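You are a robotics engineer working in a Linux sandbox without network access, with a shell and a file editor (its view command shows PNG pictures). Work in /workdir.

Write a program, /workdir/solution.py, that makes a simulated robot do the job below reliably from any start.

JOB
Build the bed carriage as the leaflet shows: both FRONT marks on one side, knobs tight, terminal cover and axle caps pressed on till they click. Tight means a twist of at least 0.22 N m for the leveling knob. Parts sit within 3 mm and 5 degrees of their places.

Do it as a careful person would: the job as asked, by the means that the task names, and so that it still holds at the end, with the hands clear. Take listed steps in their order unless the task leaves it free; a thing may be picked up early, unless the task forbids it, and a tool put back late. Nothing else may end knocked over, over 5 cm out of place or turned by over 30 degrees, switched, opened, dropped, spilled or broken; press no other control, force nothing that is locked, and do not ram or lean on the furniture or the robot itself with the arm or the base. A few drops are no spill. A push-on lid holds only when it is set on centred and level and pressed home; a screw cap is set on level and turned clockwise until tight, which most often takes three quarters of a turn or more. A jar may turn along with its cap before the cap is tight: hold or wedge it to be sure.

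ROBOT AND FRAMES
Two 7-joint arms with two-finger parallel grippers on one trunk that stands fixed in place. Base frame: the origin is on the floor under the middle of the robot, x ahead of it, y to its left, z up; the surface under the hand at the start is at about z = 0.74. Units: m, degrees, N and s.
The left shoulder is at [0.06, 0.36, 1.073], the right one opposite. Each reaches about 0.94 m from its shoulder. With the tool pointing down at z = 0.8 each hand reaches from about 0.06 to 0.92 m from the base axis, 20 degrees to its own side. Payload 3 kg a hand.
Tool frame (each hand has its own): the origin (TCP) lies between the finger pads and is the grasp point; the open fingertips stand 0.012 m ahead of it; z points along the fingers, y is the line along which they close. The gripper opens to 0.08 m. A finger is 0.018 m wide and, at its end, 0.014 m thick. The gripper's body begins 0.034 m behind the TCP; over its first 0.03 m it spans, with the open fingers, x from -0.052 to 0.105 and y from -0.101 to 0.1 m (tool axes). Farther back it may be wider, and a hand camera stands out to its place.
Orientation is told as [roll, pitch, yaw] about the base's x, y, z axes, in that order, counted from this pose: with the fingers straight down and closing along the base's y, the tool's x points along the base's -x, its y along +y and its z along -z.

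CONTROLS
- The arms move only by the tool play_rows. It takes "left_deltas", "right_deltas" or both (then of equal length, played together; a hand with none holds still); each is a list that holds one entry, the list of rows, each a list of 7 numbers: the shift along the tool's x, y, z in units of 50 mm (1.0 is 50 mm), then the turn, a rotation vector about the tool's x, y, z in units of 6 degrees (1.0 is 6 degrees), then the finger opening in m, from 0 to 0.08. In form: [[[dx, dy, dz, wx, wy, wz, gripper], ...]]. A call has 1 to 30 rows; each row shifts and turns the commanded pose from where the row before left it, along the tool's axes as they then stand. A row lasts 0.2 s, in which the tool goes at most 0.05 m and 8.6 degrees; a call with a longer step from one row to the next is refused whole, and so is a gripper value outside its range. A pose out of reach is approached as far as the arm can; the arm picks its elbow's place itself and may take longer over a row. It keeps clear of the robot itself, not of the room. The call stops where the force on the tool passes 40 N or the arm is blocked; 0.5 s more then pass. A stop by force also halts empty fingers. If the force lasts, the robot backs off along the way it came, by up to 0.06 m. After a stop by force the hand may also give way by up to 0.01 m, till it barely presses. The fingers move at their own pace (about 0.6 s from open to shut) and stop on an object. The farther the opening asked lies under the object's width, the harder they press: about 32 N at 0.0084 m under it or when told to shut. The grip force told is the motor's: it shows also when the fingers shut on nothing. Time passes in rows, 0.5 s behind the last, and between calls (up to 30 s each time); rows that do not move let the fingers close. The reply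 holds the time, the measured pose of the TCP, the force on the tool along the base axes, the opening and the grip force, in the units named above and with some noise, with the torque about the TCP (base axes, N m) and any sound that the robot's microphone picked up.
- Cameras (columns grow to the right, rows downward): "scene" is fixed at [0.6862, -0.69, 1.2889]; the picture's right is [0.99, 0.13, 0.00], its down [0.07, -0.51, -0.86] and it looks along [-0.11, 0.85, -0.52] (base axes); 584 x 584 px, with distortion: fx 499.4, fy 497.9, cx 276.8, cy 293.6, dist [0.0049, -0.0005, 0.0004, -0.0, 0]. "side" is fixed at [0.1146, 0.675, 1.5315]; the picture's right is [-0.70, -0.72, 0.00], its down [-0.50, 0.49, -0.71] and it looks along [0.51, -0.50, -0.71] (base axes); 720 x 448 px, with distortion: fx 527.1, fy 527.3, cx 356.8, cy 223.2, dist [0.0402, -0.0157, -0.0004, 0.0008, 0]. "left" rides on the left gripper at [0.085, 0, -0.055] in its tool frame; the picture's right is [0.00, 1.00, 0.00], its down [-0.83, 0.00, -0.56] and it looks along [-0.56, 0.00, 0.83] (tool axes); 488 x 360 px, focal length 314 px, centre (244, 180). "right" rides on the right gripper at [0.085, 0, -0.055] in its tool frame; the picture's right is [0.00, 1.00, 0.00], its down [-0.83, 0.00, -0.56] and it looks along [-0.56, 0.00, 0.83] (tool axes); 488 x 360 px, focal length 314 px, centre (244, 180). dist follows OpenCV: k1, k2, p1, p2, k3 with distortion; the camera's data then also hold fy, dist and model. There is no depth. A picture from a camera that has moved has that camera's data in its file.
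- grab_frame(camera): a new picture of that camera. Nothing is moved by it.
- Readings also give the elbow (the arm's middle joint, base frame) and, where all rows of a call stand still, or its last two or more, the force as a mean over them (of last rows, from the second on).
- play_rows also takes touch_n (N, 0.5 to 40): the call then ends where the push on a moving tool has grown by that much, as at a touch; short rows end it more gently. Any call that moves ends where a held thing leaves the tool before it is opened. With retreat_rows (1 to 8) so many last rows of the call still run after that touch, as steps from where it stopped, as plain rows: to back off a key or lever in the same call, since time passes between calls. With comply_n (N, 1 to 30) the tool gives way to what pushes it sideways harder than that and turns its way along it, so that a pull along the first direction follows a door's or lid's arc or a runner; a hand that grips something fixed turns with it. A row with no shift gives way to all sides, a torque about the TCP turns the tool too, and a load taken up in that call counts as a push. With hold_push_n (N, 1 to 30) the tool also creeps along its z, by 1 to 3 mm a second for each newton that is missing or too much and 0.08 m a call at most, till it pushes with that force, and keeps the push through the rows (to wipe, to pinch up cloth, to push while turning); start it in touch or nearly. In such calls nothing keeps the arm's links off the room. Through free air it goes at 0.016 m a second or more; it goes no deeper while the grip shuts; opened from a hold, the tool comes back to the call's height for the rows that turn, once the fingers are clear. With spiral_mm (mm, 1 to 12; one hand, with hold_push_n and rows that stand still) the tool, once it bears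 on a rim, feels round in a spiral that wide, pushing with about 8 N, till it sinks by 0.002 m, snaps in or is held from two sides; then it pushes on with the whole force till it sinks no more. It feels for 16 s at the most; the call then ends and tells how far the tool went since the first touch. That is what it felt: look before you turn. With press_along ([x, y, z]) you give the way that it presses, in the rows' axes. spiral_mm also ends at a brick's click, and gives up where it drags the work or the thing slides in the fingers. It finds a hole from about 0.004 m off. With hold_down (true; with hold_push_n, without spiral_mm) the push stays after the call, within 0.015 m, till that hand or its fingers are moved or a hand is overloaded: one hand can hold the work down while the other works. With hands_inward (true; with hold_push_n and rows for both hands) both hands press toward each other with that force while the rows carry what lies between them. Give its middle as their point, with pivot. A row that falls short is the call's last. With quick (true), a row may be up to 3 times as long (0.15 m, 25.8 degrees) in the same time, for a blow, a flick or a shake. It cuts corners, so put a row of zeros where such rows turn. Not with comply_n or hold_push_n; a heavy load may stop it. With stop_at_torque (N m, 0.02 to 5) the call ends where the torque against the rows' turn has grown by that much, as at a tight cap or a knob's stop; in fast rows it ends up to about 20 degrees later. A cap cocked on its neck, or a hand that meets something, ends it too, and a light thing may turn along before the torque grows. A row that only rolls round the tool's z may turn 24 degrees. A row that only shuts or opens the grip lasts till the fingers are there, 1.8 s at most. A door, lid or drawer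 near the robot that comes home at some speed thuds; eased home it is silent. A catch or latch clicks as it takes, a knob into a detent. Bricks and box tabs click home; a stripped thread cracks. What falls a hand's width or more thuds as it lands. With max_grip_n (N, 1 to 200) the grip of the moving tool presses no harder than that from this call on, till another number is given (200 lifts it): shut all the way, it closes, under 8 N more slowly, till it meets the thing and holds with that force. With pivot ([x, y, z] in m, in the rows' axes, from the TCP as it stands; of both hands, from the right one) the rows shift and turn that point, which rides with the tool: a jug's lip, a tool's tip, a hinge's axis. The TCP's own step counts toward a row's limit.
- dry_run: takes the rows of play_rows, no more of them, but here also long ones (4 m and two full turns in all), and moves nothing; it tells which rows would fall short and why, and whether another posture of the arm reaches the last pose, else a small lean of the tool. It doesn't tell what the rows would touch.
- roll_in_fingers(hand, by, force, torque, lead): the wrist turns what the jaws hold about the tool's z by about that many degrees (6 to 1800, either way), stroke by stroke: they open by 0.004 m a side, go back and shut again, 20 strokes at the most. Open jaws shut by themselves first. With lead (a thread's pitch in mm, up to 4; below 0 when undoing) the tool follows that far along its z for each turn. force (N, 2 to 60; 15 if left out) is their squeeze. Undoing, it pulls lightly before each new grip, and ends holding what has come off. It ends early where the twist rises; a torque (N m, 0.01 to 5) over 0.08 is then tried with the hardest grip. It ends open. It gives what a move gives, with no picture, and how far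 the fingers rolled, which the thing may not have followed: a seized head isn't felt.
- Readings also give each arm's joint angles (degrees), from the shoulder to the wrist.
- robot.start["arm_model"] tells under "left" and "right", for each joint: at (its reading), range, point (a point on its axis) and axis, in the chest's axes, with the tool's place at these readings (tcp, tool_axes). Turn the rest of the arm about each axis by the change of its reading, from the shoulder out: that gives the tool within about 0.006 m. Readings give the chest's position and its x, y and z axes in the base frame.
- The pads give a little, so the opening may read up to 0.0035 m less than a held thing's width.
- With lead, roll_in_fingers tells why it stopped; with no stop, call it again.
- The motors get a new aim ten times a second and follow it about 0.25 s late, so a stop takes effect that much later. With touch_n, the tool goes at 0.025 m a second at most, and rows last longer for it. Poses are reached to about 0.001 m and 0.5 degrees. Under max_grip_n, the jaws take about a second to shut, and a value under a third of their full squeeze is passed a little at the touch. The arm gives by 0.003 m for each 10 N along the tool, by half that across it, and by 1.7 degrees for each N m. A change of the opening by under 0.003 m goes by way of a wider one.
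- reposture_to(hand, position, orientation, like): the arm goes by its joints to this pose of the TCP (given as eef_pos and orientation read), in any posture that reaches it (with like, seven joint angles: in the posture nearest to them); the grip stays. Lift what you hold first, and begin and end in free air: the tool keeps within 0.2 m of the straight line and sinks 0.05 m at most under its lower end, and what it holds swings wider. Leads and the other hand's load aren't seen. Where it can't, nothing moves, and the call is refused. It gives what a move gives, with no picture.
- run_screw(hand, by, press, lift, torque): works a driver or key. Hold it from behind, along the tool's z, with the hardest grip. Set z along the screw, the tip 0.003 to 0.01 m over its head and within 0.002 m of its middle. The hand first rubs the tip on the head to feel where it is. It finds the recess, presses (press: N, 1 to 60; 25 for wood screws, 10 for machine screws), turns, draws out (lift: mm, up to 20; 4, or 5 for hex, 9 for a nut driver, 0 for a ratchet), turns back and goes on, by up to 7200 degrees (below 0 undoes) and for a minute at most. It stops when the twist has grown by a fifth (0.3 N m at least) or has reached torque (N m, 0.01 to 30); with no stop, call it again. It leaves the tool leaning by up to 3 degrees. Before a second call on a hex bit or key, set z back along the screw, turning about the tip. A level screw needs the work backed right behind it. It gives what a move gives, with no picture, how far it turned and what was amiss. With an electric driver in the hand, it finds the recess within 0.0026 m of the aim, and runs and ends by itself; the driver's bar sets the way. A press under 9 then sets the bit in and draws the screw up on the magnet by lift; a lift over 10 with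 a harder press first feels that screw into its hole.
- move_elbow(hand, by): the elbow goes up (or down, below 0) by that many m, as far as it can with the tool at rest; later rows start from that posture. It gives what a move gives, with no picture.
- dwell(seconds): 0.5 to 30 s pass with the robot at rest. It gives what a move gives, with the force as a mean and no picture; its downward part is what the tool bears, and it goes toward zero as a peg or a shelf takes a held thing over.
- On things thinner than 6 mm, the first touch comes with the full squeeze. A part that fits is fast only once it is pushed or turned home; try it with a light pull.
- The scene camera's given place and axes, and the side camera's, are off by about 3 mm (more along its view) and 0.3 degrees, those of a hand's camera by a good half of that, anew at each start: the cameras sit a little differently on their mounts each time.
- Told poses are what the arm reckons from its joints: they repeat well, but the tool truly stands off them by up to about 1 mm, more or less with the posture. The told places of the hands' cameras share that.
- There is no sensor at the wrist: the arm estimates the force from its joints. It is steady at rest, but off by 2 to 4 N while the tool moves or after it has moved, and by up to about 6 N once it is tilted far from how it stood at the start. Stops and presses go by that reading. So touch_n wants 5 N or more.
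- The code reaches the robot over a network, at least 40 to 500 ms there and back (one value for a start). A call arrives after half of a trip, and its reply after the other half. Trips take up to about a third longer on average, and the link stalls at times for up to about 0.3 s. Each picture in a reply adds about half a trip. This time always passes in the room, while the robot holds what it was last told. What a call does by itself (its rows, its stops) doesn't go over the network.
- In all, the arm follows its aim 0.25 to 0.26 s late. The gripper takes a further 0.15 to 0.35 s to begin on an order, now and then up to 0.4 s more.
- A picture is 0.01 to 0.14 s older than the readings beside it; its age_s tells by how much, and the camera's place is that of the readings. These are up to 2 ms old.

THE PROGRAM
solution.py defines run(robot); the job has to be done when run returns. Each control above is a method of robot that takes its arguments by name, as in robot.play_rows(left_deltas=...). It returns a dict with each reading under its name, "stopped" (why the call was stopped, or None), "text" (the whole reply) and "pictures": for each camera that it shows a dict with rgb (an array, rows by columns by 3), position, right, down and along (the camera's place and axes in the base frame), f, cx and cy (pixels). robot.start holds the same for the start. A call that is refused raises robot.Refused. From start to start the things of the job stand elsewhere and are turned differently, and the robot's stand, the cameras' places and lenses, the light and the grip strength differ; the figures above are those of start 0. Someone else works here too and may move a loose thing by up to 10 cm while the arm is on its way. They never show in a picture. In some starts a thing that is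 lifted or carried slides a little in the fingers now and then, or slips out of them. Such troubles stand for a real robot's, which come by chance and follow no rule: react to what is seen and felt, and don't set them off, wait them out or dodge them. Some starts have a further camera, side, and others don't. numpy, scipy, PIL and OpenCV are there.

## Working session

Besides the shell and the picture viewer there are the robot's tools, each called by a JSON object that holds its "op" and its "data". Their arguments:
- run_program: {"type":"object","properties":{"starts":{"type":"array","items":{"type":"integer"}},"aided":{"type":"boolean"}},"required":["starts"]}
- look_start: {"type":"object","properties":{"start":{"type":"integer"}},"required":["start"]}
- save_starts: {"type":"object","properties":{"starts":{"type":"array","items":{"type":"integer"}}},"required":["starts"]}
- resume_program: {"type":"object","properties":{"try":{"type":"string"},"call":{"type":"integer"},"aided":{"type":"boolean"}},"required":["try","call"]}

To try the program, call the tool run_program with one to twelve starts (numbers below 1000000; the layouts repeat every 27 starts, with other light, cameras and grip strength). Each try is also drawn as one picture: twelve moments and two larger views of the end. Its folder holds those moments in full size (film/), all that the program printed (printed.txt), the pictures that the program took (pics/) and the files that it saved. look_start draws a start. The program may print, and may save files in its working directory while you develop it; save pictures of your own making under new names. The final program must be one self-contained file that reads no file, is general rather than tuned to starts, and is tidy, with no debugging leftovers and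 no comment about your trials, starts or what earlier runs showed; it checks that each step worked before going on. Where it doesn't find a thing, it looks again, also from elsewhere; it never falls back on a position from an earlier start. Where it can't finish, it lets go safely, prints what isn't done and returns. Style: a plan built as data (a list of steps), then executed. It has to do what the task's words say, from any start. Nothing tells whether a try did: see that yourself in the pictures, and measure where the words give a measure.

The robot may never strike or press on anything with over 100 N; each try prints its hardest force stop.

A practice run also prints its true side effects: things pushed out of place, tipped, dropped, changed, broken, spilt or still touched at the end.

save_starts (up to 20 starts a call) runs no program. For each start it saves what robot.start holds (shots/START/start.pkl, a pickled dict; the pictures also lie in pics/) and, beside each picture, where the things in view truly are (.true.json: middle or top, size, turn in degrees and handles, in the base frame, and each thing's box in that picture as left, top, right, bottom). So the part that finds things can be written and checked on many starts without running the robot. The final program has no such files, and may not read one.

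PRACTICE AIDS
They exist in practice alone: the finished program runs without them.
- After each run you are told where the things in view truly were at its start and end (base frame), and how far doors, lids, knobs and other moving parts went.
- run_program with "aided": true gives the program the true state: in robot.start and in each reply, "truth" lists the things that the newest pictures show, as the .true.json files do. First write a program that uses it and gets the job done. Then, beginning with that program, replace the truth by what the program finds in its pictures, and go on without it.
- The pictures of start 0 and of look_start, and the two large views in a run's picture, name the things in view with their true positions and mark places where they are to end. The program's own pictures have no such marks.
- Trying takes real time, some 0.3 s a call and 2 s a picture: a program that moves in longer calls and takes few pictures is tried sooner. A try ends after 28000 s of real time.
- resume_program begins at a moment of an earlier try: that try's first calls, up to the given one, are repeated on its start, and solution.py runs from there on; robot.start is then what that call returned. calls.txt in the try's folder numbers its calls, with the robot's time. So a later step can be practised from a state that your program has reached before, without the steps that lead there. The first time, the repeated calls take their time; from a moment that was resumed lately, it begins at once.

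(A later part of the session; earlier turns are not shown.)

```bash
cd /workdir && cat src/a_base.py src/b_vision.py
```

```text
"""Builds the bed carriage in the order of its leaflet.

The hand cameras find the bed and the loose parts. For each step of PLAN a grasp is chosen that is in
reach and clear of everything at both ends; the part is picked, measured in the fingers, felt onto its
pin and checked in a new picture. Units: m, degrees and N, except where a number is scaled by MM.
"""
from dataclasses import dataclass
from itertools import product

import cv2
import numpy as np
from scipy.optimize import least_squares
from scipy.spatial.transform import Rotation

MM = 0.001
TABLE = 0.74
BED_TOP = TABLE + 13 * MM
UP = np.array([0.0, 0.0, 1.0])


class Setback(Exception):
    """A step did not go as meant."""


# ---------------------------------------------------------------- geometry

def turn(axes, degrees):
    return Rotation.from_euler(axes, degrees, degrees=True).as_matrix()


def wrap(degrees, middle=0.0):
    return (degrees - middle + 180) % 360 - 180 + middle


class Pose:
    """A place with axes; called with points, it maps them from its own frame to the outer one."""

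    def __init__(self, at=(0, 0, 0), axes=np.eye(3)):
        self.at, self.axes = np.array(at, float), axes

    def __call__(self, points):
        return np.asarray(points) @ self.axes.T + self.at

    def __mul__(self, inner):
        return Pose(self(inner.at), self.axes @ inner.axes)

    def local(self, points):
        return (np.asarray(points) - self.at) @ self.axes

    def inverse(self):
        return Pose(self.local(np.zeros(3)), self.axes.T)

    def shifted(self, by):
        return Pose(self.at + by, self.axes)

    def at_height(self, z):
        return Pose([*self.at[:2], z], self.axes)

    def turned(self, degrees, axis='z'):
        return Pose(self.at, self.axes @ turn(axis, degrees))


def apart(a, b):
    """The level distance between two points."""
    return float(np.hypot(*(np.asarray(a)[:2] - np.asarray(b)[:2])))


def rings(*radii_and_heights, centre=(0, 0)):
    """Points on level circles, which are given in mm."""
    angles = np.linspace(0, 2 * np.pi, 32, endpoint=False)
    return MM * np.vstack([np.c_[centre[0] + r * np.cos(angles), centre[1] + r * np.sin(angles), np.full(32, z)]
                           for r, z in radii_and_heights])


def patch(x0, x1, y0, y1, z, step=5):
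    """Points all over a level rectangle, which is given in mm."""
    xs, ys = (np.linspace(a, b, int(np.ceil(abs(b - a) / step)) + 1) for a, b in ((x0, x1), (y0, y1)))
    return MM * np.array([(x, y, z) for x in xs for y in ys])


def mirrored(points):
    return np.vstack([points * [x, y, 1] for x in (1, -1) for y in (1, -1)])


# ---------------------------------------------------------------- the parts and their places

STUDS = [(62, 68), (62, -68), (-62, -68), (-62, 68)]
AXLES = [(27, 20), (0, -20), (-27, 20)]

# The top surfaces of the fixtures. The bed's frame lies in its face, with FRONT toward -x.
NEST = np.vstack([patch(-98, 98, -98, 98, -3, 7), patch(-82, 82, -82, 82, 0, 7), patch(62, 76, -12, 12, 9),
                  mirrored(patch(44, 90.5, 82.5, 90.5, 3)), mirrored(patch(82.5, 90.5, 44, 90.5, 3))]
                 + [rings((2.5, 34), centre=stud) for stud in STUDS])
STAND = np.vstack([patch(-80, 80, -60, 60, 4, 7), mirrored(patch(54, 70, 0, 55, 18))])
STAND_RAILS = 18 * MM
PLATE_CORNERS = [(74, 80), (50, 80), (50, 27), (-50, 27), (-50, 80), (-74, 80),
                 (-74, -80), (-50, -80), (-50, -27), (50, -27), (50, -80), (74, -80)]


@dataclass(frozen=True, eq=False)
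class Kind:
    """A kind of part. Its frame lies in the middle of its underside."""
    name: str
    solid: np.ndarray       # points on its surface
    hues: tuple             # the range of its hue; None where it has no colour
    size: tuple             # its width along x and y where it is gripped, and its height
    symmetry: int           # the turn that leaves it the same; 0 if it is round
    tips: tuple             # heights of the fingertips over its underside to choose from
    squeeze: float
    entry: float            # how far it goes on from where it first meets its pin
    clicks: bool = False


COVER = Kind('terminal cover', np.vstack([patch(-10.3, 10.3, -15.3, 15.3, z) for z in (0, 13.8)]),
             (32, 70), (21 * MM, 31 * MM, 14 * MM), 180, (3 * MM,), 25, 9 * MM, clicks=True)
SPACER = Kind('silicone spacer', rings((7.85, 0.5), (7.85, 17.5), (3, 18)),
              (10, 37), (16 * MM, 16 * MM, 18 * MM), 0, (5.5 * MM,), 18, 34 * MM)
PLATE = Kind('carriage plate',
             np.vstack([mirrored(patch(50, 74, 0, 80, 4)), patch(-50, 50, -27, 27, 4)]
                       + [rings((2.5, 29), (5, 10), centre=axle) for axle in AXLES]),
             None, (148 * MM, 54 * MM, 4 * MM), 360, (-7 * MM, -3 * MM, 0.7 * MM), 200, 16 * MM)
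KNOB = Kind('leveling knob', rings((17.4, 4.6), (17.4, 13.8), (10, 14), (3, 14)),
            (200, 240), (36 * MM, 36 * MM, 14 * MM), 0, (3 * MM,), 30, 6 * MM)
WHEEL = Kind('guide wheel', rings((9.7, 0), (12, 2.5), (12, 7.5), (9.7, 10), (3, 10)),
             None, (24 * MM, 24 * MM, 10 * MM), 0, (2 * MM,), 25, 19 * MM)
CAP = Kind('axle cap', rings((6.8, 0), (6.8, 9.8), (3.6, 13.5)),
           (-25, 16), (14 * MM, 14 * MM, 13.5 * MM), 0, (2.5 * MM,), 25, 8.5 * MM, clicks=True)
SMALL_KINDS = (COVER, SPACER, KNOB, WHEEL, CAP)
THREAD = 5.5 * MM       # how far a knob runs down its stud until it is tight


@dataclass(frozen=True)
class Step:
    kind: Kind
    seat: tuple         # mm in the bed's frame
    tighten: bool = False

    def __str__(self):
        return f'{self.kind.name} at {self.seat[:2]}'


PLAN = ([Step(COVER, (69, 0, 0))]
        + [Step(SPACER, (*stud, 0)) for stud in STUDS]
        + [Step(PLATE, (0, 0, 18))]
        + [Step(KNOB, (*stud, 28), tighten=True) for stud in STUDS]
        + [Step(WHEEL, (*axle, 28)) for axle in AXLES]
        + [Step(CAP, (*axle, 38.5)) for axle in AXLES])


# ---------------------------------------------------------------- pictures

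CAMERA = Pose([0.085, 0, -0.055], turn('y', -34.22) @ turn('z', 90))    # in the tool's frame

# Edges of the open pads in the tool's frame, each as start, end and the way to its dark side.
PAD_EDGES = MM * np.array([edge for s in (1, -1) for edge in (
    [[9, s * 49.3, 8], [9, s * 49.3, -3], [0, -s, 0]], [[7, s * 50.05, -4], [-7, s * 50.05, -4], [0, -s, 0]],
    [[9, s * 42, 9.15], [9, s * 46.5, 9.15], [0, 0, -1]], [[-9, s * 42, -5.4], [-9, s * 46.5, -5.4], [1, 0, 0]])])


class View:
    """A picture with its camera's pose. With an opening, the fingers hide a part of it."""

    def __init__(self, picture, mount=(0, 0, 0), gain=(1, 1, 1), opening=None):
        self.rgb = picture['rgb'] * np.float32(gain)
        self.light = self.rgb.mean(axis=2)
        self.hsv = cv2.cvtColor(cv2.GaussianBlur(self.rgb, (0, 0), 0.6), cv2.COLOR_RGB2HSV)
        axes = np.array([picture['right'], picture['down'], picture['along']]).T
        self.eye = Pose(picture['position'], axes) * Pose(mount)
        self.focus, self.centre = picture['f'], np.array([picture['cx'], picture['cy']]) - 0.5
        self.opening = opening

    def project(self, points):
        local = self.eye.local(points)
        return self.centre + self.focus * local[..., :2] / np.maximum(local[..., 2:], MM)

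    def rays(self, pixels):
        return (np.asarray(pixels) - self.centre) / self.focus @ self.eye.axes[:, :2].T + self.eye.axes[:, 2]

    def onto(self, pixels, z):
        rays = self.rays(pixels)
        return self.eye.at + rays * (z - self.eye.at[2]) / np.minimum(rays[..., 2:], -MM)

    def sees(self, pixels):
        seen = ((pixels > 2) & (pixels < np.array(self.light.shape[::-1]) - 3)).all(axis=-1)
        if self.opening is not None:
            seen &= (pixels[..., 1] < 256) | (abs(pixels[..., 0] - self.centre[0]) < 1500 * self.opening - 12)
        return seen

    def tint(self, hues):
        """How clearly each pixel has a colour in this range of hues, from 0 to 1."""
        hue, saturation, value = cv2.split(self.hsv)
        return (((hue - hues[0]) % 360 < hues[1] - hues[0]) * np.clip((saturation - 0.35) / 0.35, 0, 1)
                * np.minimum(saturation * value / 60, 1))

    def field(self, kind):
        """An image that is high on parts of this kind and falls off at their outline."""
        if kind is PLATE:
            return -np.log(self.hsv[..., 2] + 25)
        if kind is WHEEL:
            return np.minimum(self.rgb.min(axis=2) / 110, 1)
        return self.tint(kind.hues)

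    def covers(self, points, pixel):
        """Whether the pixel lies within the hull of these points."""
        hull = cv2.convexHull(self.project(points).astype(np.float32))
        return cv2.pointPolygonTest(hull, tuple(map(float, pixel)), False) > 0


def sample(image, pixels):
    return cv2.remap(image, pixels.astype(np.float32), None, cv2.INTER_LINEAR, borderMode=cv2.BORDER_REPLICATE)


def edge_points(view, pose, edges, spacing):
    """Points along straight edges (start, end, outward), with their outward normals in the picture."""
    rows = np.array([(a + t * (b - a), b - a, out) for a, b, out in edges
                     for t in np.linspace(0, 1, int(np.linalg.norm(b - a) / spacing) + 2)])
    points, along, outward = rows.transpose(1, 0, 2)
    pixels = view.project(pose(points))
    normals = (view.project(pose(points + MM * along)) - pixels)[:, ::-1] * [1, -1]
    normals /= np.linalg.norm(normals, axis=1, keepdims=True) + 1e-12
    side = ((view.project(pose(points + MM * outward)) - pixels) * normals).sum(axis=1, keepdims=True)
    return points, normals * np.sign(side)


def polygon_edges(corners):
    corners = MM * np.c_[corners, np.zeros(len(corners))]
    return [np.array([a + 0.06 * (b - a), b + 0.06 * (a - b), np.cross(b - a, UP)])
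            for a, b in zip(corners, np.roll(corners, -1, axis=0))]


def bed_outline(view, pose):
    return edge_points(view, pose, polygon_edges([(80, 80), (-80, 80), (-80, -80), (80, -80)]), 3 * MM)


def plate_outline(view, pose):
    """Of each side of the plate, the lower edge shows where the side faces the camera, else the upper."""
    eye, edges = pose.local(view.eye.at), polygon_edges(PLATE_CORNERS)
    for edge in edges:
        edge[:2, 2] = 0 if (eye - edge[0]) @ edge[2] > 0 else PLATE.size[2]
    return edge_points(view, pose, edges, 3 * MM)


def outline_of(kind):
    def hull_outline(view, pose):
        pixels = view.project(pose(kind.solid))
        start = cv2.convexHull(pixels.astype(np.float32), returnPoints=False)[:, 0]
        end = np.roll(start, -1)
        lengths = np.linalg.norm(pixels[end] - pixels[start], axis=1)
        marks = (np.arange(48) + 0.5) / 48 * lengths.sum()
        side = np.searchsorted(lengths.cumsum(), marks)
        rest = ((lengths.cumsum()[side] - marks) / lengths[side])[:, None]
        normals = (pixels[end] - pixels[start])[side, ::-1] * [1, -1] / lengths[side, None]
        return kind.solid[start[side]] * rest + kind.solid[end[side]] * (1 - rest), normals
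    return plate_outline if kind is PLATE else hull_outline


def fit(sights, outline, guess, spread, reaches=(8, 4, 2), least=0.2):
    """Moves a pose until its outline lies on the edges in some (view, field) pairs.

    spread tells how far the guess may be off: mm along and degrees about its own axes, 0 for not at all.
    Returns the pose and the share of the visible outline that lies on an edge.
    """
    spread = np.array(spread, float)
    free = spread > 0

    def posed(x):
        change = np.zeros(6)
        change[free] = x * spread[free]
        return guess * Pose(change[:3] * MM, Rotation.from_rotvec(change[3:], degrees=True).as_matrix())

    def misses(x):
        pose = posed(x)
        return np.concatenate([((view.project(pose(points)) - edge) * normals).sum(axis=1)
                               for view, points, edge, normals in matches] + [x])

    x = np.zeros(free.sum())
    for reach in reaches:
        matches, visible, offsets = [], 0, np.arange(-reach, reach + 0.1, 0.25)
        for view, field in sights:
            points, normals = outline(view, posed(x))
            pixels = view.project(posed(x)(points))
            probes = pixels[:, None] + offsets[:, None] * normals[:, None]
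            drop = sum(np.sign(k) * sample(field, probes - k * normals[:, None]) for k in (1.5, 0.75, -0.75, -1.5)) / 2
            best = drop.argmax(axis=1)
            good = view.sees(pixels) & (drop.max(axis=1) > least) & (best > 0) & (best < len(offsets) - 1)
            visible += view.sees(pixels).sum()
            matches.append((view, points[good], probes[good, best[good]], normals[good]))
        x = least_squares(misses, x, loss='cauchy', f_scale=max(0.7, reach / 4), xtol=1e-3, ftol=1e-4).x
    return posed(x), (abs(misses(x)[:-len(x)]) < 1.3).sum() / max(visible, 24)


def calibrate(picture):
    """A hand camera's offset on its mount and its white balance, from the open fingers in its picture."""
    view = View(picture)
    view.eye = CAMERA
    pads, _ = fit([(view, np.log(view.light + 20))], lambda v, pose: edge_points(v, pose, PAD_EDGES, 0.5 * MM),
                  Pose(), (3, 3, 3, 0, 0, 0), (14, 8, 3, 2), 0.15)
    white = np.median(np.vstack([view.rgb[330:345, 25:45], view.rgb[330:345, -45:-25]]), axis=(0, 1))
    return -pads.at @ CAMERA.axes, white.mean() / white


def level_grid(centre, half_x, half_y, z, step):
    x, y = np.meshgrid(np.arange(-half_x, half_x, step), np.arange(-half_y, half_y, step), indexing='ij')
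    return np.stack([centre[0] + x, centre[1] + y, np.full(x.shape, z)], axis=-1)


def from_above(views, field_of, grid):
    """The mean of a field over the views that show each point of a level grid; 0 where none does."""
    total, count = np.zeros(grid.shape[:2], np.float32), np.zeros(grid.shape[:2], np.float32)
    for view in views:
        pixels = view.project(grid)
        total += view.sees(pixels) * sample(np.float32(field_of(view)), pixels)
        count += view.sees(pixels)
    return total / np.maximum(count, 1)


def match_shape(evidence, grid, corners, yaws):
    """Where a polygon (mm) best covers positive evidence and has negative evidence round it."""
    step = grid[1, 0, 0] - grid[0, 0, 0]
    half = int((np.linalg.norm(corners, axis=1).max() + 16) * MM / step)
    results = []
    for yaw in yaws:
        inside = np.zeros((2 * half + 1,) * 2, np.float32)
        polygon = half + np.array(corners) @ turn('z', yaw)[:2, :2].T * MM / step
        cv2.fillPoly(inside, [np.int32(np.round(16 * polygon[:, ::-1]))], 1, shift=4)
        border = cv2.dilate(inside, None, iterations=int(12 * MM / step)) - inside
        scores = cv2.filter2D(evidence, -1, inside / inside.sum() - border / border.sum(),
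                              borderType=cv2.BORDER_CONSTANT) / 2
        best = np.unravel_index(scores.argmax(), scores.shape)
        results.append((Pose(grid[best], turn('z', yaw)), scores[best]))
    return max(results, key=lambda result: result[1])


def lettered_side(views, pose, yaws, lettering):
    """The pose, turned by the one of these yaws that puts white letters where FRONT is printed."""
    def whiteness(yaw):
        spots = [(view, view.project(pose.turned(yaw)(lettering))) for view in views]
        levels = np.concatenate([sample(view.rgb.min(axis=2), pixels[None])[0][view.sees(pixels)]
                                 for view, pixels in spots])
        return np.percentile(levels, 80) if len(levels) > 20 else 45
    return pose.turned(max(yaws, key=whiteness))


def spot_bed(views):
    """Roughly where the red bed lies in its green nest, or None."""
    grid = level_grid((0.7, 0), 0.4, 0.5, BED_TOP, 4 * MM)
    evidence = from_above(views, lambda view: view.tint((-25, 12)) - 2 * view.tint((85, 160)), grid)
    pose, score = match_shape(evidence, grid, [(81, 81), (-81, 81), (-81, -81), (81, -81)], range(-45, 45, 5))
    return pose if score > 0.35 else None


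def fit_bed(views, guess, spread, reaches=(8, 4, 2)):
    sights = [(view, np.clip(view.rgb[..., 0] - view.rgb[..., 1], 0, None) / 80) for view in views]
    return fit(sights, bed_outline, guess, spread, reaches)


def darkness(view):
    """Which pixels are as dark as the plate."""
    return view.hsv[..., 2] < 0.3 * np.median(view.hsv[..., 2])


def fit_plate(views, guess, spread=(15, 15, 12, 6, 6, 6), reaches=(12, 8, 4, 2, 2)):
    return fit([(view, view.field(PLATE)) for view in views], plate_outline, guess, spread, reaches, 0.3)


def find_plate(views, around):
    """The pose of the loose plate, or None."""
    grid = level_grid(around, 0.3, 0.72, TABLE + 16 * MM, 3 * MM)
    rough, score = match_shape(from_above(views, lambda view: 2.0 * darkness(view) - 1, grid), grid,
                               PLATE_CORNERS, range(0, 180, 6))
    if score < 0.3:
        return None
    views = sorted(views, key=lambda view: apart(view.eye.at, rough.at))[:3]
    pose, share = fit_plate(views, rough.shifted(-2 * MM * UP))
    return lettered_side(views, pose, (0, 180), patch(-65, -59, -16, 16, 4, 1)) if share > 0.6 else None


def find_stand(views, around):
    """The pose of the grey stand, which the plate may partly hide, or None."""
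    def greyness(view):
        red, green, blue = cv2.split(cv2.GaussianBlur(view.rgb, (0, 0), 1))
        coolness = (2 * blue - red - green) / (2 * blue + red + green + 1)
        return np.clip((coolness - np.median(coolness)) / 0.03 - 1, -1, 1) * ~darkness(view)

    grid = level_grid(around, 0.2, 0.55, TABLE + 8 * MM, 2 * MM)
    pose, score = match_shape(from_above(views, greyness, grid), grid,
                              [(79, 59), (-79, 59), (-79, -59), (79, -59)], range(-90, 90, 3))
    return pose.at_height(TABLE) if score > 0.3 else None


def find_leaflet(views, behind):
    """Points all over the leaflet that leans behind the work, from its print as neighbouring views see it."""
    sift = cv2.SIFT_create(contrastThreshold=0.02)
    features = [sift.detectAndCompute(np.uint8(np.minimum(view.light, 255)), None) for view in views]
    points = []
    for a, b, (keys_a, codes_a), (keys_b, codes_b) in zip(views, views[1:], features, features[1:]):
        for best, second in cv2.BFMatcher().knnMatch(codes_a, codes_b, k=2):
            rays = np.array([a.rays(keys_a[best.queryIdx].pt), -b.rays(keys_b[best.trainIdx].pt)]).T
            depths, gap = np.linalg.lstsq(rays, b.eye.at - a.eye.at, rcond=None)[:2]
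            if best.distance < 0.85 * second.distance and gap.size and gap[0] < (4 * MM) ** 2 and depths.min() > 0.2:
                points.append(a.eye.at + depths[0] * rays[:, 0])
    points = np.reshape(points, (-1, 3))
    points = points[(points[:, 0] > behind) & (points[:, 2] > TABLE + 20 * MM)]

    on_sheet, draw = points[:0], np.random.default_rng(0)
    for _ in range(400 if len(points) >= 10 else 0):
        corner, second, third = draw.choice(points, 3, replace=False)
        normal = np.cross(second - corner, third - corner)
        normal /= np.linalg.norm(normal) + 1e-12
        near = points[abs((points - corner) @ normal) < 4 * MM]
        if 0.25 < abs(normal[2]) < 0.8 and len(near) > len(on_sheet):
            on_sheet = near
    if len(on_sheet) < 10:
        return np.zeros((0, 3))
    terms = np.c_[np.ones(len(on_sheet)), on_sheet[:, 1:]]
    slope = np.linalg.lstsq(terms, on_sheet[:, 0], rcond=None)[0]
    y, z = (axis.ravel() for axis in np.meshgrid(
        np.arange(on_sheet[:, 1].min() - 0.05, on_sheet[:, 1].max() + 0.05, 0.01), np.arange(TABLE, TABLE + 0.3, 0.01)))
    return np.c_[slope[0] + slope[1] * y + slope[2] * z - 3 * MM, y, z]


def spot_tinted(view, kind):
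    """The middle pixels of the patches that have about the colour and the size of such a part."""
    mask = cv2.morphologyEx(np.uint8(view.field(kind) > 0.5), cv2.MORPH_OPEN, np.ones((3, 3)))
    _, _, stats, middles = cv2.connectedComponentsWithStats(mask)
    for area, pixel in zip(stats[1:, cv2.CC_STAT_AREA], middles[1:]):
        outline = view.project(view.onto(pixel, TABLE) + kind.solid).astype(np.float32)
        if 0.2 < area / max(cv2.contourArea(cv2.convexHull(outline)), 1) < 3:
            yield pixel


def spot_wheels(view, floor):
    """Where wheels lie flat: a dark bore in the middle of an even disc with no colour."""
    reach = 1.3 * (view.eye.at[2] - floor)
    grid = level_grid(view.onto(view.centre, floor), reach, reach, floor + WHEEL.size[2], MM)
    pixels = view.project(grid)
    light, seen = sample(view.light, pixels), view.sees(pixels)
    radius = np.hypot(*np.mgrid[-10:11, -10:11])
    bore, bearing, rim = radius < 2.1, abs(radius - 5.5) < 1.2, abs(radius - 9.3) < 0.8
    contrast = seen * (1 - cv2.filter2D(light, -1, bore / bore.sum())
                       / (1 + cv2.filter2D(light, -1, bearing / bearing.sum())))
    for row, column in np.argwhere((contrast > 0.42) & (contrast == cv2.dilate(contrast, np.ones((13, 13))))):
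        window = np.s_[row - 10:row + 11, column - 10:column + 11]
        if seen[window].shape != radius.shape or not seen[window].all():
            continue
        disc, colour = light[window], sample(view.hsv[..., 1], pixels[window])
        if (np.percentile(colour[radius < 10], 85) < 0.3 and np.percentile(disc[rim], 15) > 0.6 * np.median(light[seen])
                and disc[bore].mean() < 0.66 * disc[bearing].min() and disc[rim].std() < 0.27 * disc[rim].mean()):
            yield Pose([*grid[row, column, :2], floor]), contrast[row, column]
```

```bash
cd /workdir && cat src/c_world.py src/d_hand.py
```

```text
# ---------------------------------------------------------------- what lies where

@dataclass(eq=False)
class Thing:
    kind: Kind
    pose: Pose
    clear: bool = True      # its outline was made out, so its pose is known
    distance: float = 0.0   # from the camera that saw it best

    def points(self):
        return self.pose(self.kind.solid)


class Bench:
    """What is known of the table: the fixtures, the loose parts and those already fitted."""

    def __init__(self, bed):
        self.bed = bed
        self.stand = None
        self.leaflet = np.zeros((0, 3))
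        self.ground = bed(NEST)     # points that are known to lie over the table
        self.loose = []
        self.fitted = {}

    def seat(self, step, bed=None):
        return (bed or self.bed) * Pose(MM * np.array(step.seat))

    def parts(self, kind):
        return [thing for thing in self.loose if thing.kind is kind]

    def obstacles(self, but=None):
        things = [thing for thing in self.loose + list(self.fitted.values()) if thing is not but]
        return np.vstack([self.bed(NEST), self.leaflet] + ([self.stand(STAND)] if self.stand else [])
                         + [thing.points() for thing in things])

    def spot(self, view, kind):
        """The loose parts of a small kind that this picture shows whole."""
        masks = [self.leaflet, self.bed(patch(-84, 84, -84, 84, 0, 168))]
        masks += [thing.points() for thing in self.fitted.values()]
        if kind is WHEEL:
            guesses = [pose for pose, _ in spot_wheels(view, TABLE)]
        else:
            guesses = [Pose(view.onto(pixel, TABLE + kind.size[2] / 2)).at_height(TABLE)
                       for pixel in spot_tinted(view, kind)]
        for guess in guesses:
            middle, offset = view.project(guess.at + kind.size[2] / 2 * UP), guess.at - self.bed.at
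            if (abs(offset[0]) > 0.3 or abs(offset[1]) > 0.62 or not view.sees(view.project(guess(kind.solid))).all()
                    or any(len(mask) and view.covers(mask, middle) for mask in masks)):
                continue
            pose, share = (guess, 1) if kind is WHEEL else max(
                (fit([(view, view.field(kind))], outline_of(kind), guess.turned(yaw), (9, 9, 0, 0, 0, kind.symmetry / 6))
                 for yaw in range(0, kind.symmetry or 1, 45)), key=lambda result: result[1])
            yield Thing(kind, pose, share > 0.65, np.linalg.norm(pose.at - view.eye.at))

    def notice(self, view):
        """Brings the small loose parts up to date from a picture, and returns those that it shows."""
        wanted = {step.kind for step in PLAN if step not in self.fitted}
        seen = [thing for kind in SMALL_KINDS if kind in wanted for thing in self.spot(view, kind)]
        fresh = list(seen)
        for old in [thing for thing in self.loose if thing.kind is not PLATE]:
            new = next((thing for thing in fresh
                        if thing.kind is old.kind and apart(thing.pose.at, old.pose.at) < 13 * MM), None)
            if new is None:
                if np.linalg.norm(old.pose.at - view.eye.at) < 0.2 and self.shows(view, old):
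                    self.loose.remove(old)
            elif (new.clear, -new.distance) >= (old.clear, -max(old.distance, 0.2)):
                self.loose.remove(old)
            else:
                fresh.remove(new)
        self.loose += fresh
        return seen

    def shows(self, view, thing):
        """Whether nothing known keeps this thing from being seen."""
        middle = view.project(thing.pose.at)
        blinds = [self.bed(NEST)] + [other.points() for other in self.parts(PLATE) + list(self.fitted.values())]
        return (view.sees(view.project(thing.pose(1.3 * thing.kind.solid))).all()
                and not any(view.covers(points, middle) for points in blinds))

    def free_places(self, thing, near):
        """Poses at which a part can be set down with room round it, the nearest to a point first."""
        obstacles = self.obstacles(but=thing)
        places = []
        if thing.kind is PLATE and self.stand:
            others = np.vstack([self.bed(NEST)] + [other.points() for other in self.loose if other is not thing])
            for y, yaw in product((0, 20, -20, 35), (0, 180)):
                place = (self.stand * Pose([0, y * MM, STAND_RAILS])).turned(yaw)
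                if (abs(place.local(others)[:, :2]) > (0.09, 0.095)).any(axis=1).all():
                    places.append(place)
        ground = cv2.convexHull(np.float32(self.ground[:, :2]))
        room = np.array([0.095, 0.1]) if thing.kind is PLATE else np.array([0.045, 0.045])
        grid = level_grid(self.bed.at, 0.25, 0.55, TABLE, 0.015).reshape(-1, 3)
        for at in sorted(grid, key=lambda at: apart(at, near)):
            place = Pose(at, self.bed.axes)
            if (cv2.pointPolygonTest(ground, tuple(at[:2]), True) > room[0] - 0.04
                    and all(apart(at, other.at) > 0.025 for other in places)
                    and (abs(place.local(obstacles)[:, :2]) > room).any(axis=1).all()):
                places.append(place)
                if len(places) >= 16:
                    break
        return places


# ---------------------------------------------------------------- the hands

DOWN = np.diag([-1.0, 1.0, -1.0])
CRUISE = TABLE + 0.095      # height of the TCP at which a hand and its load pass over the work
STRETCH = 0.712             # the farthest that a wrist gets from its shoulder
ROOM = 2.5 * MM             # the least room that a hand needs beside it


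def tool_axes(yaw=0.0, lean=0.0):
    """The tool pointing down; a positive lean lifts its camera's side."""
    return turn('xyz', [0, lean, yaw]) @ DOWN


def gripper_boxes(inner, outer):
    """The half of the gripper at y > 0, as (low, high) corners; its pad sweeps between two openings."""
    near, far = inner / MM / 2, outer / MM / 2
    return MM * np.array([
        [(-9, near, -4), (9, far + 14, 12)], [(-10, near, -14), (10, far + 21, -4)],    # pad, slanted shank
        [(-11, near, -36), (11, far + 29, -14)], [(-22, -1, -55), (22, 102, -34)],      # finger's root, palm
        [(-33, -1, -110), (33, 105, -55)], [(-55, -1, -280), (55, 95, -107)],           # housing, wrist
        [(-53, -1, -80), (-30, 30, -41)], [(30, -1, -95), (107, 25, -45)]])             # sensor, camera


def room_around(tool, boxes, obstacles):
    """The gap between the gripper at this pose and the nearest obstacle. Less of it is needed below than beside."""
    lowest = tool.at[2] + np.minimum(boxes[:, 0] * [1, 0, 1] * tool.axes[2], boxes[:, 1] * [1, 0, 1] * tool.axes[2]).sum(
        axis=1) - boxes[:, 1, 1] * abs(tool.axes[2, 1])
    if lowest.min() < TABLE:
        return -1.0
    local = tool.local(obstacles - 2 * MM * UP)
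    local[:, 1] = abs(local[:, 1])
    local = local[(local < (0.12, 0.12, 0.025)).all(axis=1) & (local[:, 0] > -0.07)][:, None]
    return np.maximum(boxes[:, 0] - local, local - boxes[:, 1]).max(axis=2).min(initial=0.012)


class Hand:
    """One arm with its gripper and camera."""

    def __init__(self, robot, side):
        self.robot, self.side = robot, side
        self.sign = 1 if side == 'left' else -1
        self.shoulder = np.array([0.06, 0.36 * self.sign, 1.073])
        self.rest = Pose([0.45, 0.48 * self.sign, 1.0], DOWN)
        self.mount, self.gain = calibrate(robot.start['pictures'][side])
        self.read(robot.start)
        self.aim, self.gap = self.pose, 0.08    # the commanded pose and opening
        self.load = None                        # the thing in its fingers, posed in the tool's frame
        self.heard_click = False

    def read(self, reply):
        self.pose = Pose(reply[f'{self.side}_eef_pos'], turn('xyz', reply[f'{self.side}_orientation']) @ DOWN)
        self.opening = reply[f'{self.side}_opening']

    def look(self):
        picture = self.robot.grab_frame(camera=self.side)['pictures'][self.side]
        return View(picture, self.mount, self.gain, self.opening)

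    def bearing(self, at):
        return np.degrees(np.arctan2(at[1] - self.shoulder[1], at[0] - self.shoulder[0]))

    def angles(self, pose):
        """Roll, pitch and yaw, with the yaw counted the way that the wrist gets there."""
        roll, pitch, yaw = Rotation.from_matrix(pose.axes @ DOWN).as_euler('xyz', degrees=True)
        return np.array([roll, pitch, wrap(yaw, self.bearing(pose.at) - 45 * self.sign)])

    def twist(self, pose):
        return (self.angles(pose)[2] - self.bearing(pose.at)) * self.sign

    def stretch(self, pose):
        wrist = pose.local(self.shoulder) + (0, 0, 0.207)
        return np.hypot(wrist[2], np.hypot(*wrist[:2]) - 0.088)

    def reaches(self, pose):
        return self.stretch(pose) <= STRETCH and -205 <= self.twist(pose) <= 110 and pose.at[1] * self.sign > -0.24

    def path(self, poses, pace=0.045):
        """The poses, a row apart, from the commanded one through these."""
        result = []
        for a, b in zip([self.aim] + poses, poses):
            start, change = self.angles(a), self.angles(b) - self.angles(a)
            count = int(np.ceil(max(np.linalg.norm(b.at - a.at) / pace, np.linalg.norm(change) / 7.5) - 1e-6))
            result += [Pose(a.at + (b.at - a.at) * k / count, turn('xyz', start + change * k / count) @ DOWN)
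                       for k in range(1, count + 1)]
        return result

    def rows(self, poses, gap=None, pace=0.045):
        """Rows through these poses, which count as commanded from here on."""
        self.gap = self.gap if gap is None else gap
        rows = []
        for pose in self.path(poses, pace):
            step = self.aim.inverse() * pose
            rows.append([*step.at / 0.05, *Rotation.from_matrix(step.axes).as_rotvec(degrees=True) / 6, self.gap])
            self.aim = pose
        return rows

    def play(self, rows, **options):
        """Plays rows and returns why they were stopped, if they were."""
        for first in range(0, len(rows), 30):
            batch = np.array(rows[first:first + 30], float).tolist()
            reply = self.robot.play_rows(**{f'{self.side}_deltas': [batch]}, **options)
            self.read(reply)
            self.heard_click |= 'snap' in reply['text'] or 'click' in reply['text']
            if reply['stopped'] or 'hold_push_n' in options:
                self.aim = self.pose
            if self.load and ('left the tool' in reply['text'] or self.opening < 8 * MM):
                kind, self.load = self.load.kind, None
                raise Setback(f'the {kind.name} left the fingers')
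            if reply['stopped']:
                return reply['stopped']
        return None

    def move(self, rows):
        """Plays rows through free air."""
        stopped = self.play(rows)
        if stopped:
            raise Setback(f'the {self.side} hand was stopped: {stopped}')
        if np.linalg.norm(self.pose.at - self.aim.at) < 3 * MM:
            self.aim = self.aim.shifted(0.3 * (self.pose.at - self.aim.at))

    def feel(self, poses, force, pace):
        """Moves slowly through these poses; returns whether a touch ended it."""
        return bool(self.play(self.rows(poses, pace=pace), touch_n=force))

    def press(self, force, **options):
        self.play([[0] * 6 + [self.gap]] * 3, hold_push_n=force, press_along=(-UP @ self.aim.axes).tolist(), **options)

    def set_fingers(self, gap, force=200):
        self.gap = gap
        if gap:
            self.load = None
        self.play([[0] * 6 + [gap]], max_grip_n=force)


# ---------------------------------------------------------------- choosing grasps

@dataclass(frozen=True)
class Grip:
    """A way to hold an upright part. The tool leans about the line along which its fingers close."""
    kind: Kind
    yaw: float
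    lean: float
    shift: float
    tip: float

    @property
    def width(self):
        return self.kind.size[self.yaw % 180 == 0]

    @property
    def cost(self):
        return (abs(self.lean) / 8 + abs(self.shift) / self.kind.size[0] * 7 + self.kind.tips.index(self.tip) / 2
                + (self.yaw == 90))

    def tool(self, part, yaw=0):
        """The tool's pose for a part at this pose; yaw is a turn that leaves the part the same."""
        lean = np.radians(self.lean)
        height = self.tip + 12 * MM * np.cos(lean) + 9 * MM * abs(np.sin(lean))
        return part.turned(self.yaw + yaw) * Pose([self.shift, 0, height], tool_axes(0, self.lean))


def grips_for(kind):
    yaws = {0: (0,), 180: (0, 90), 360: (0, 180)}[kind.symmetry]
    shifts = {PLATE: (0, 12, -12, 24, -24), COVER: (0, 4, -4, 8, -8)}.get(kind, (0, 3.5, -3.5))
    leans = (0, -10, 10, -15, 15, 20, 25, 30, 35)
    return sorted((Grip(kind, yaw, lean, shift * MM, tip) for yaw, lean, shift, tip
                   in product(yaws, leans, shifts, kind.tips)), key=lambda grip: grip.cost)


@dataclass
class Transfer:
    """How one hand takes a thing to a place: the tool's poses at both ends."""
    hand: Hand
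    thing: Thing
    grip: Grip
    start: Pose
    end: Pose
    cost: float

    @property
    def opening(self):
        return self.grip.width + (12 if self.thing.kind is PLATE else 9) * MM


def best_stance(hand, grip, part, obstacles):
    """The easiest pose of the tool for this grip on a part at this pose, with its cost; or (None, infinity)."""
    def effort(tool):
        return (abs(hand.twist(tool)) / 120 + abs(hand.angles(tool)[2] - hand.angles(hand.aim)[2]) / 400
                + max(0, hand.stretch(tool) - 0.7) / 0.008)

    tools = [grip.tool(part, yaw) for yaw in range(0, 360, grip.kind.symmetry or 15)]
    boxes = gripper_boxes(grip.width, grip.width + 9 * MM)
    best, least = None, np.inf
    for cost, tool in sorted(((effort(tool), tool) for tool in tools if hand.reaches(tool)), key=lambda pair: pair[0]):
        if cost >= least:
            break
        room = room_around(tool, boxes, obstacles)
        cost += max(0, 7 * MM - room) / (2 * MM)
        if room >= ROOM and cost < least:
            best, least = tool, cost
    return best, least


def plan_transfer(bench, hands, things, place, active=None):
    """The easiest way to take one of these things to a place, or None."""
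    best = None
    for thing in things:
        obstacles = bench.obstacles(but=thing)
        over = thing.pose.local(obstacles)
        if thing.kind is not PLATE and ((np.hypot(*over[:, :2].T) < thing.kind.size[0] / 2) & (over[:, 2] > 0.011)).any():
            continue
        at_start, at_end = (obstacles[np.hypot(*(obstacles - pose.at)[:, :2].T) < 0.25] for pose in (thing.pose, place))
        for hand, grip in product(hands, grips_for(thing.kind)):
            cost = grip.cost + apart(thing.pose.at, place.at) + 0.5 * (hand is not active)
            if best and cost >= best.cost:
                continue
            end, end_cost = best_stance(hand, grip, place, at_end)
            start, start_cost = best_stance(hand, grip, thing.pose, at_start) if end else (None, np.inf)
            if start and (best is None or cost + start_cost + end_cost < best.cost):
                best = Transfer(hand, thing, grip, start, end, cost + start_cost + end_cost)
    return best


def plan_strokes(hand, knob, obstacles):
    """The tool's pose at the start of a clockwise stroke on a knob, and that stroke's sweep; or (None, 0)."""
    boxes = gripper_boxes(KNOB.size[0], KNOB.size[0] + 10 * MM)
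    best, sweep = None, 0
    for lean in (0, 10, -10, 15, 20, 25, 30, 35):
        grip, first, run = Grip(KNOB, 0, lean, 0, KNOB.tips[0]), None, 0
        top = hand.bearing(knob.at) + (105 if hand.sign > 0 else 200)
        for yaw in top - np.arange(0, 306, 5):
            tool = grip.tool(Pose(knob.at), yaw)
            if hand.reaches(tool) and room_around(tool, boxes, obstacles) >= ROOM:
                first, run = (first, run + 5) if first else (tool, 0)
                if sweep < run <= 285:
                    best, sweep = first, run
            else:
                first = None
        if sweep >= 100:
            break
    return best, sweep
```

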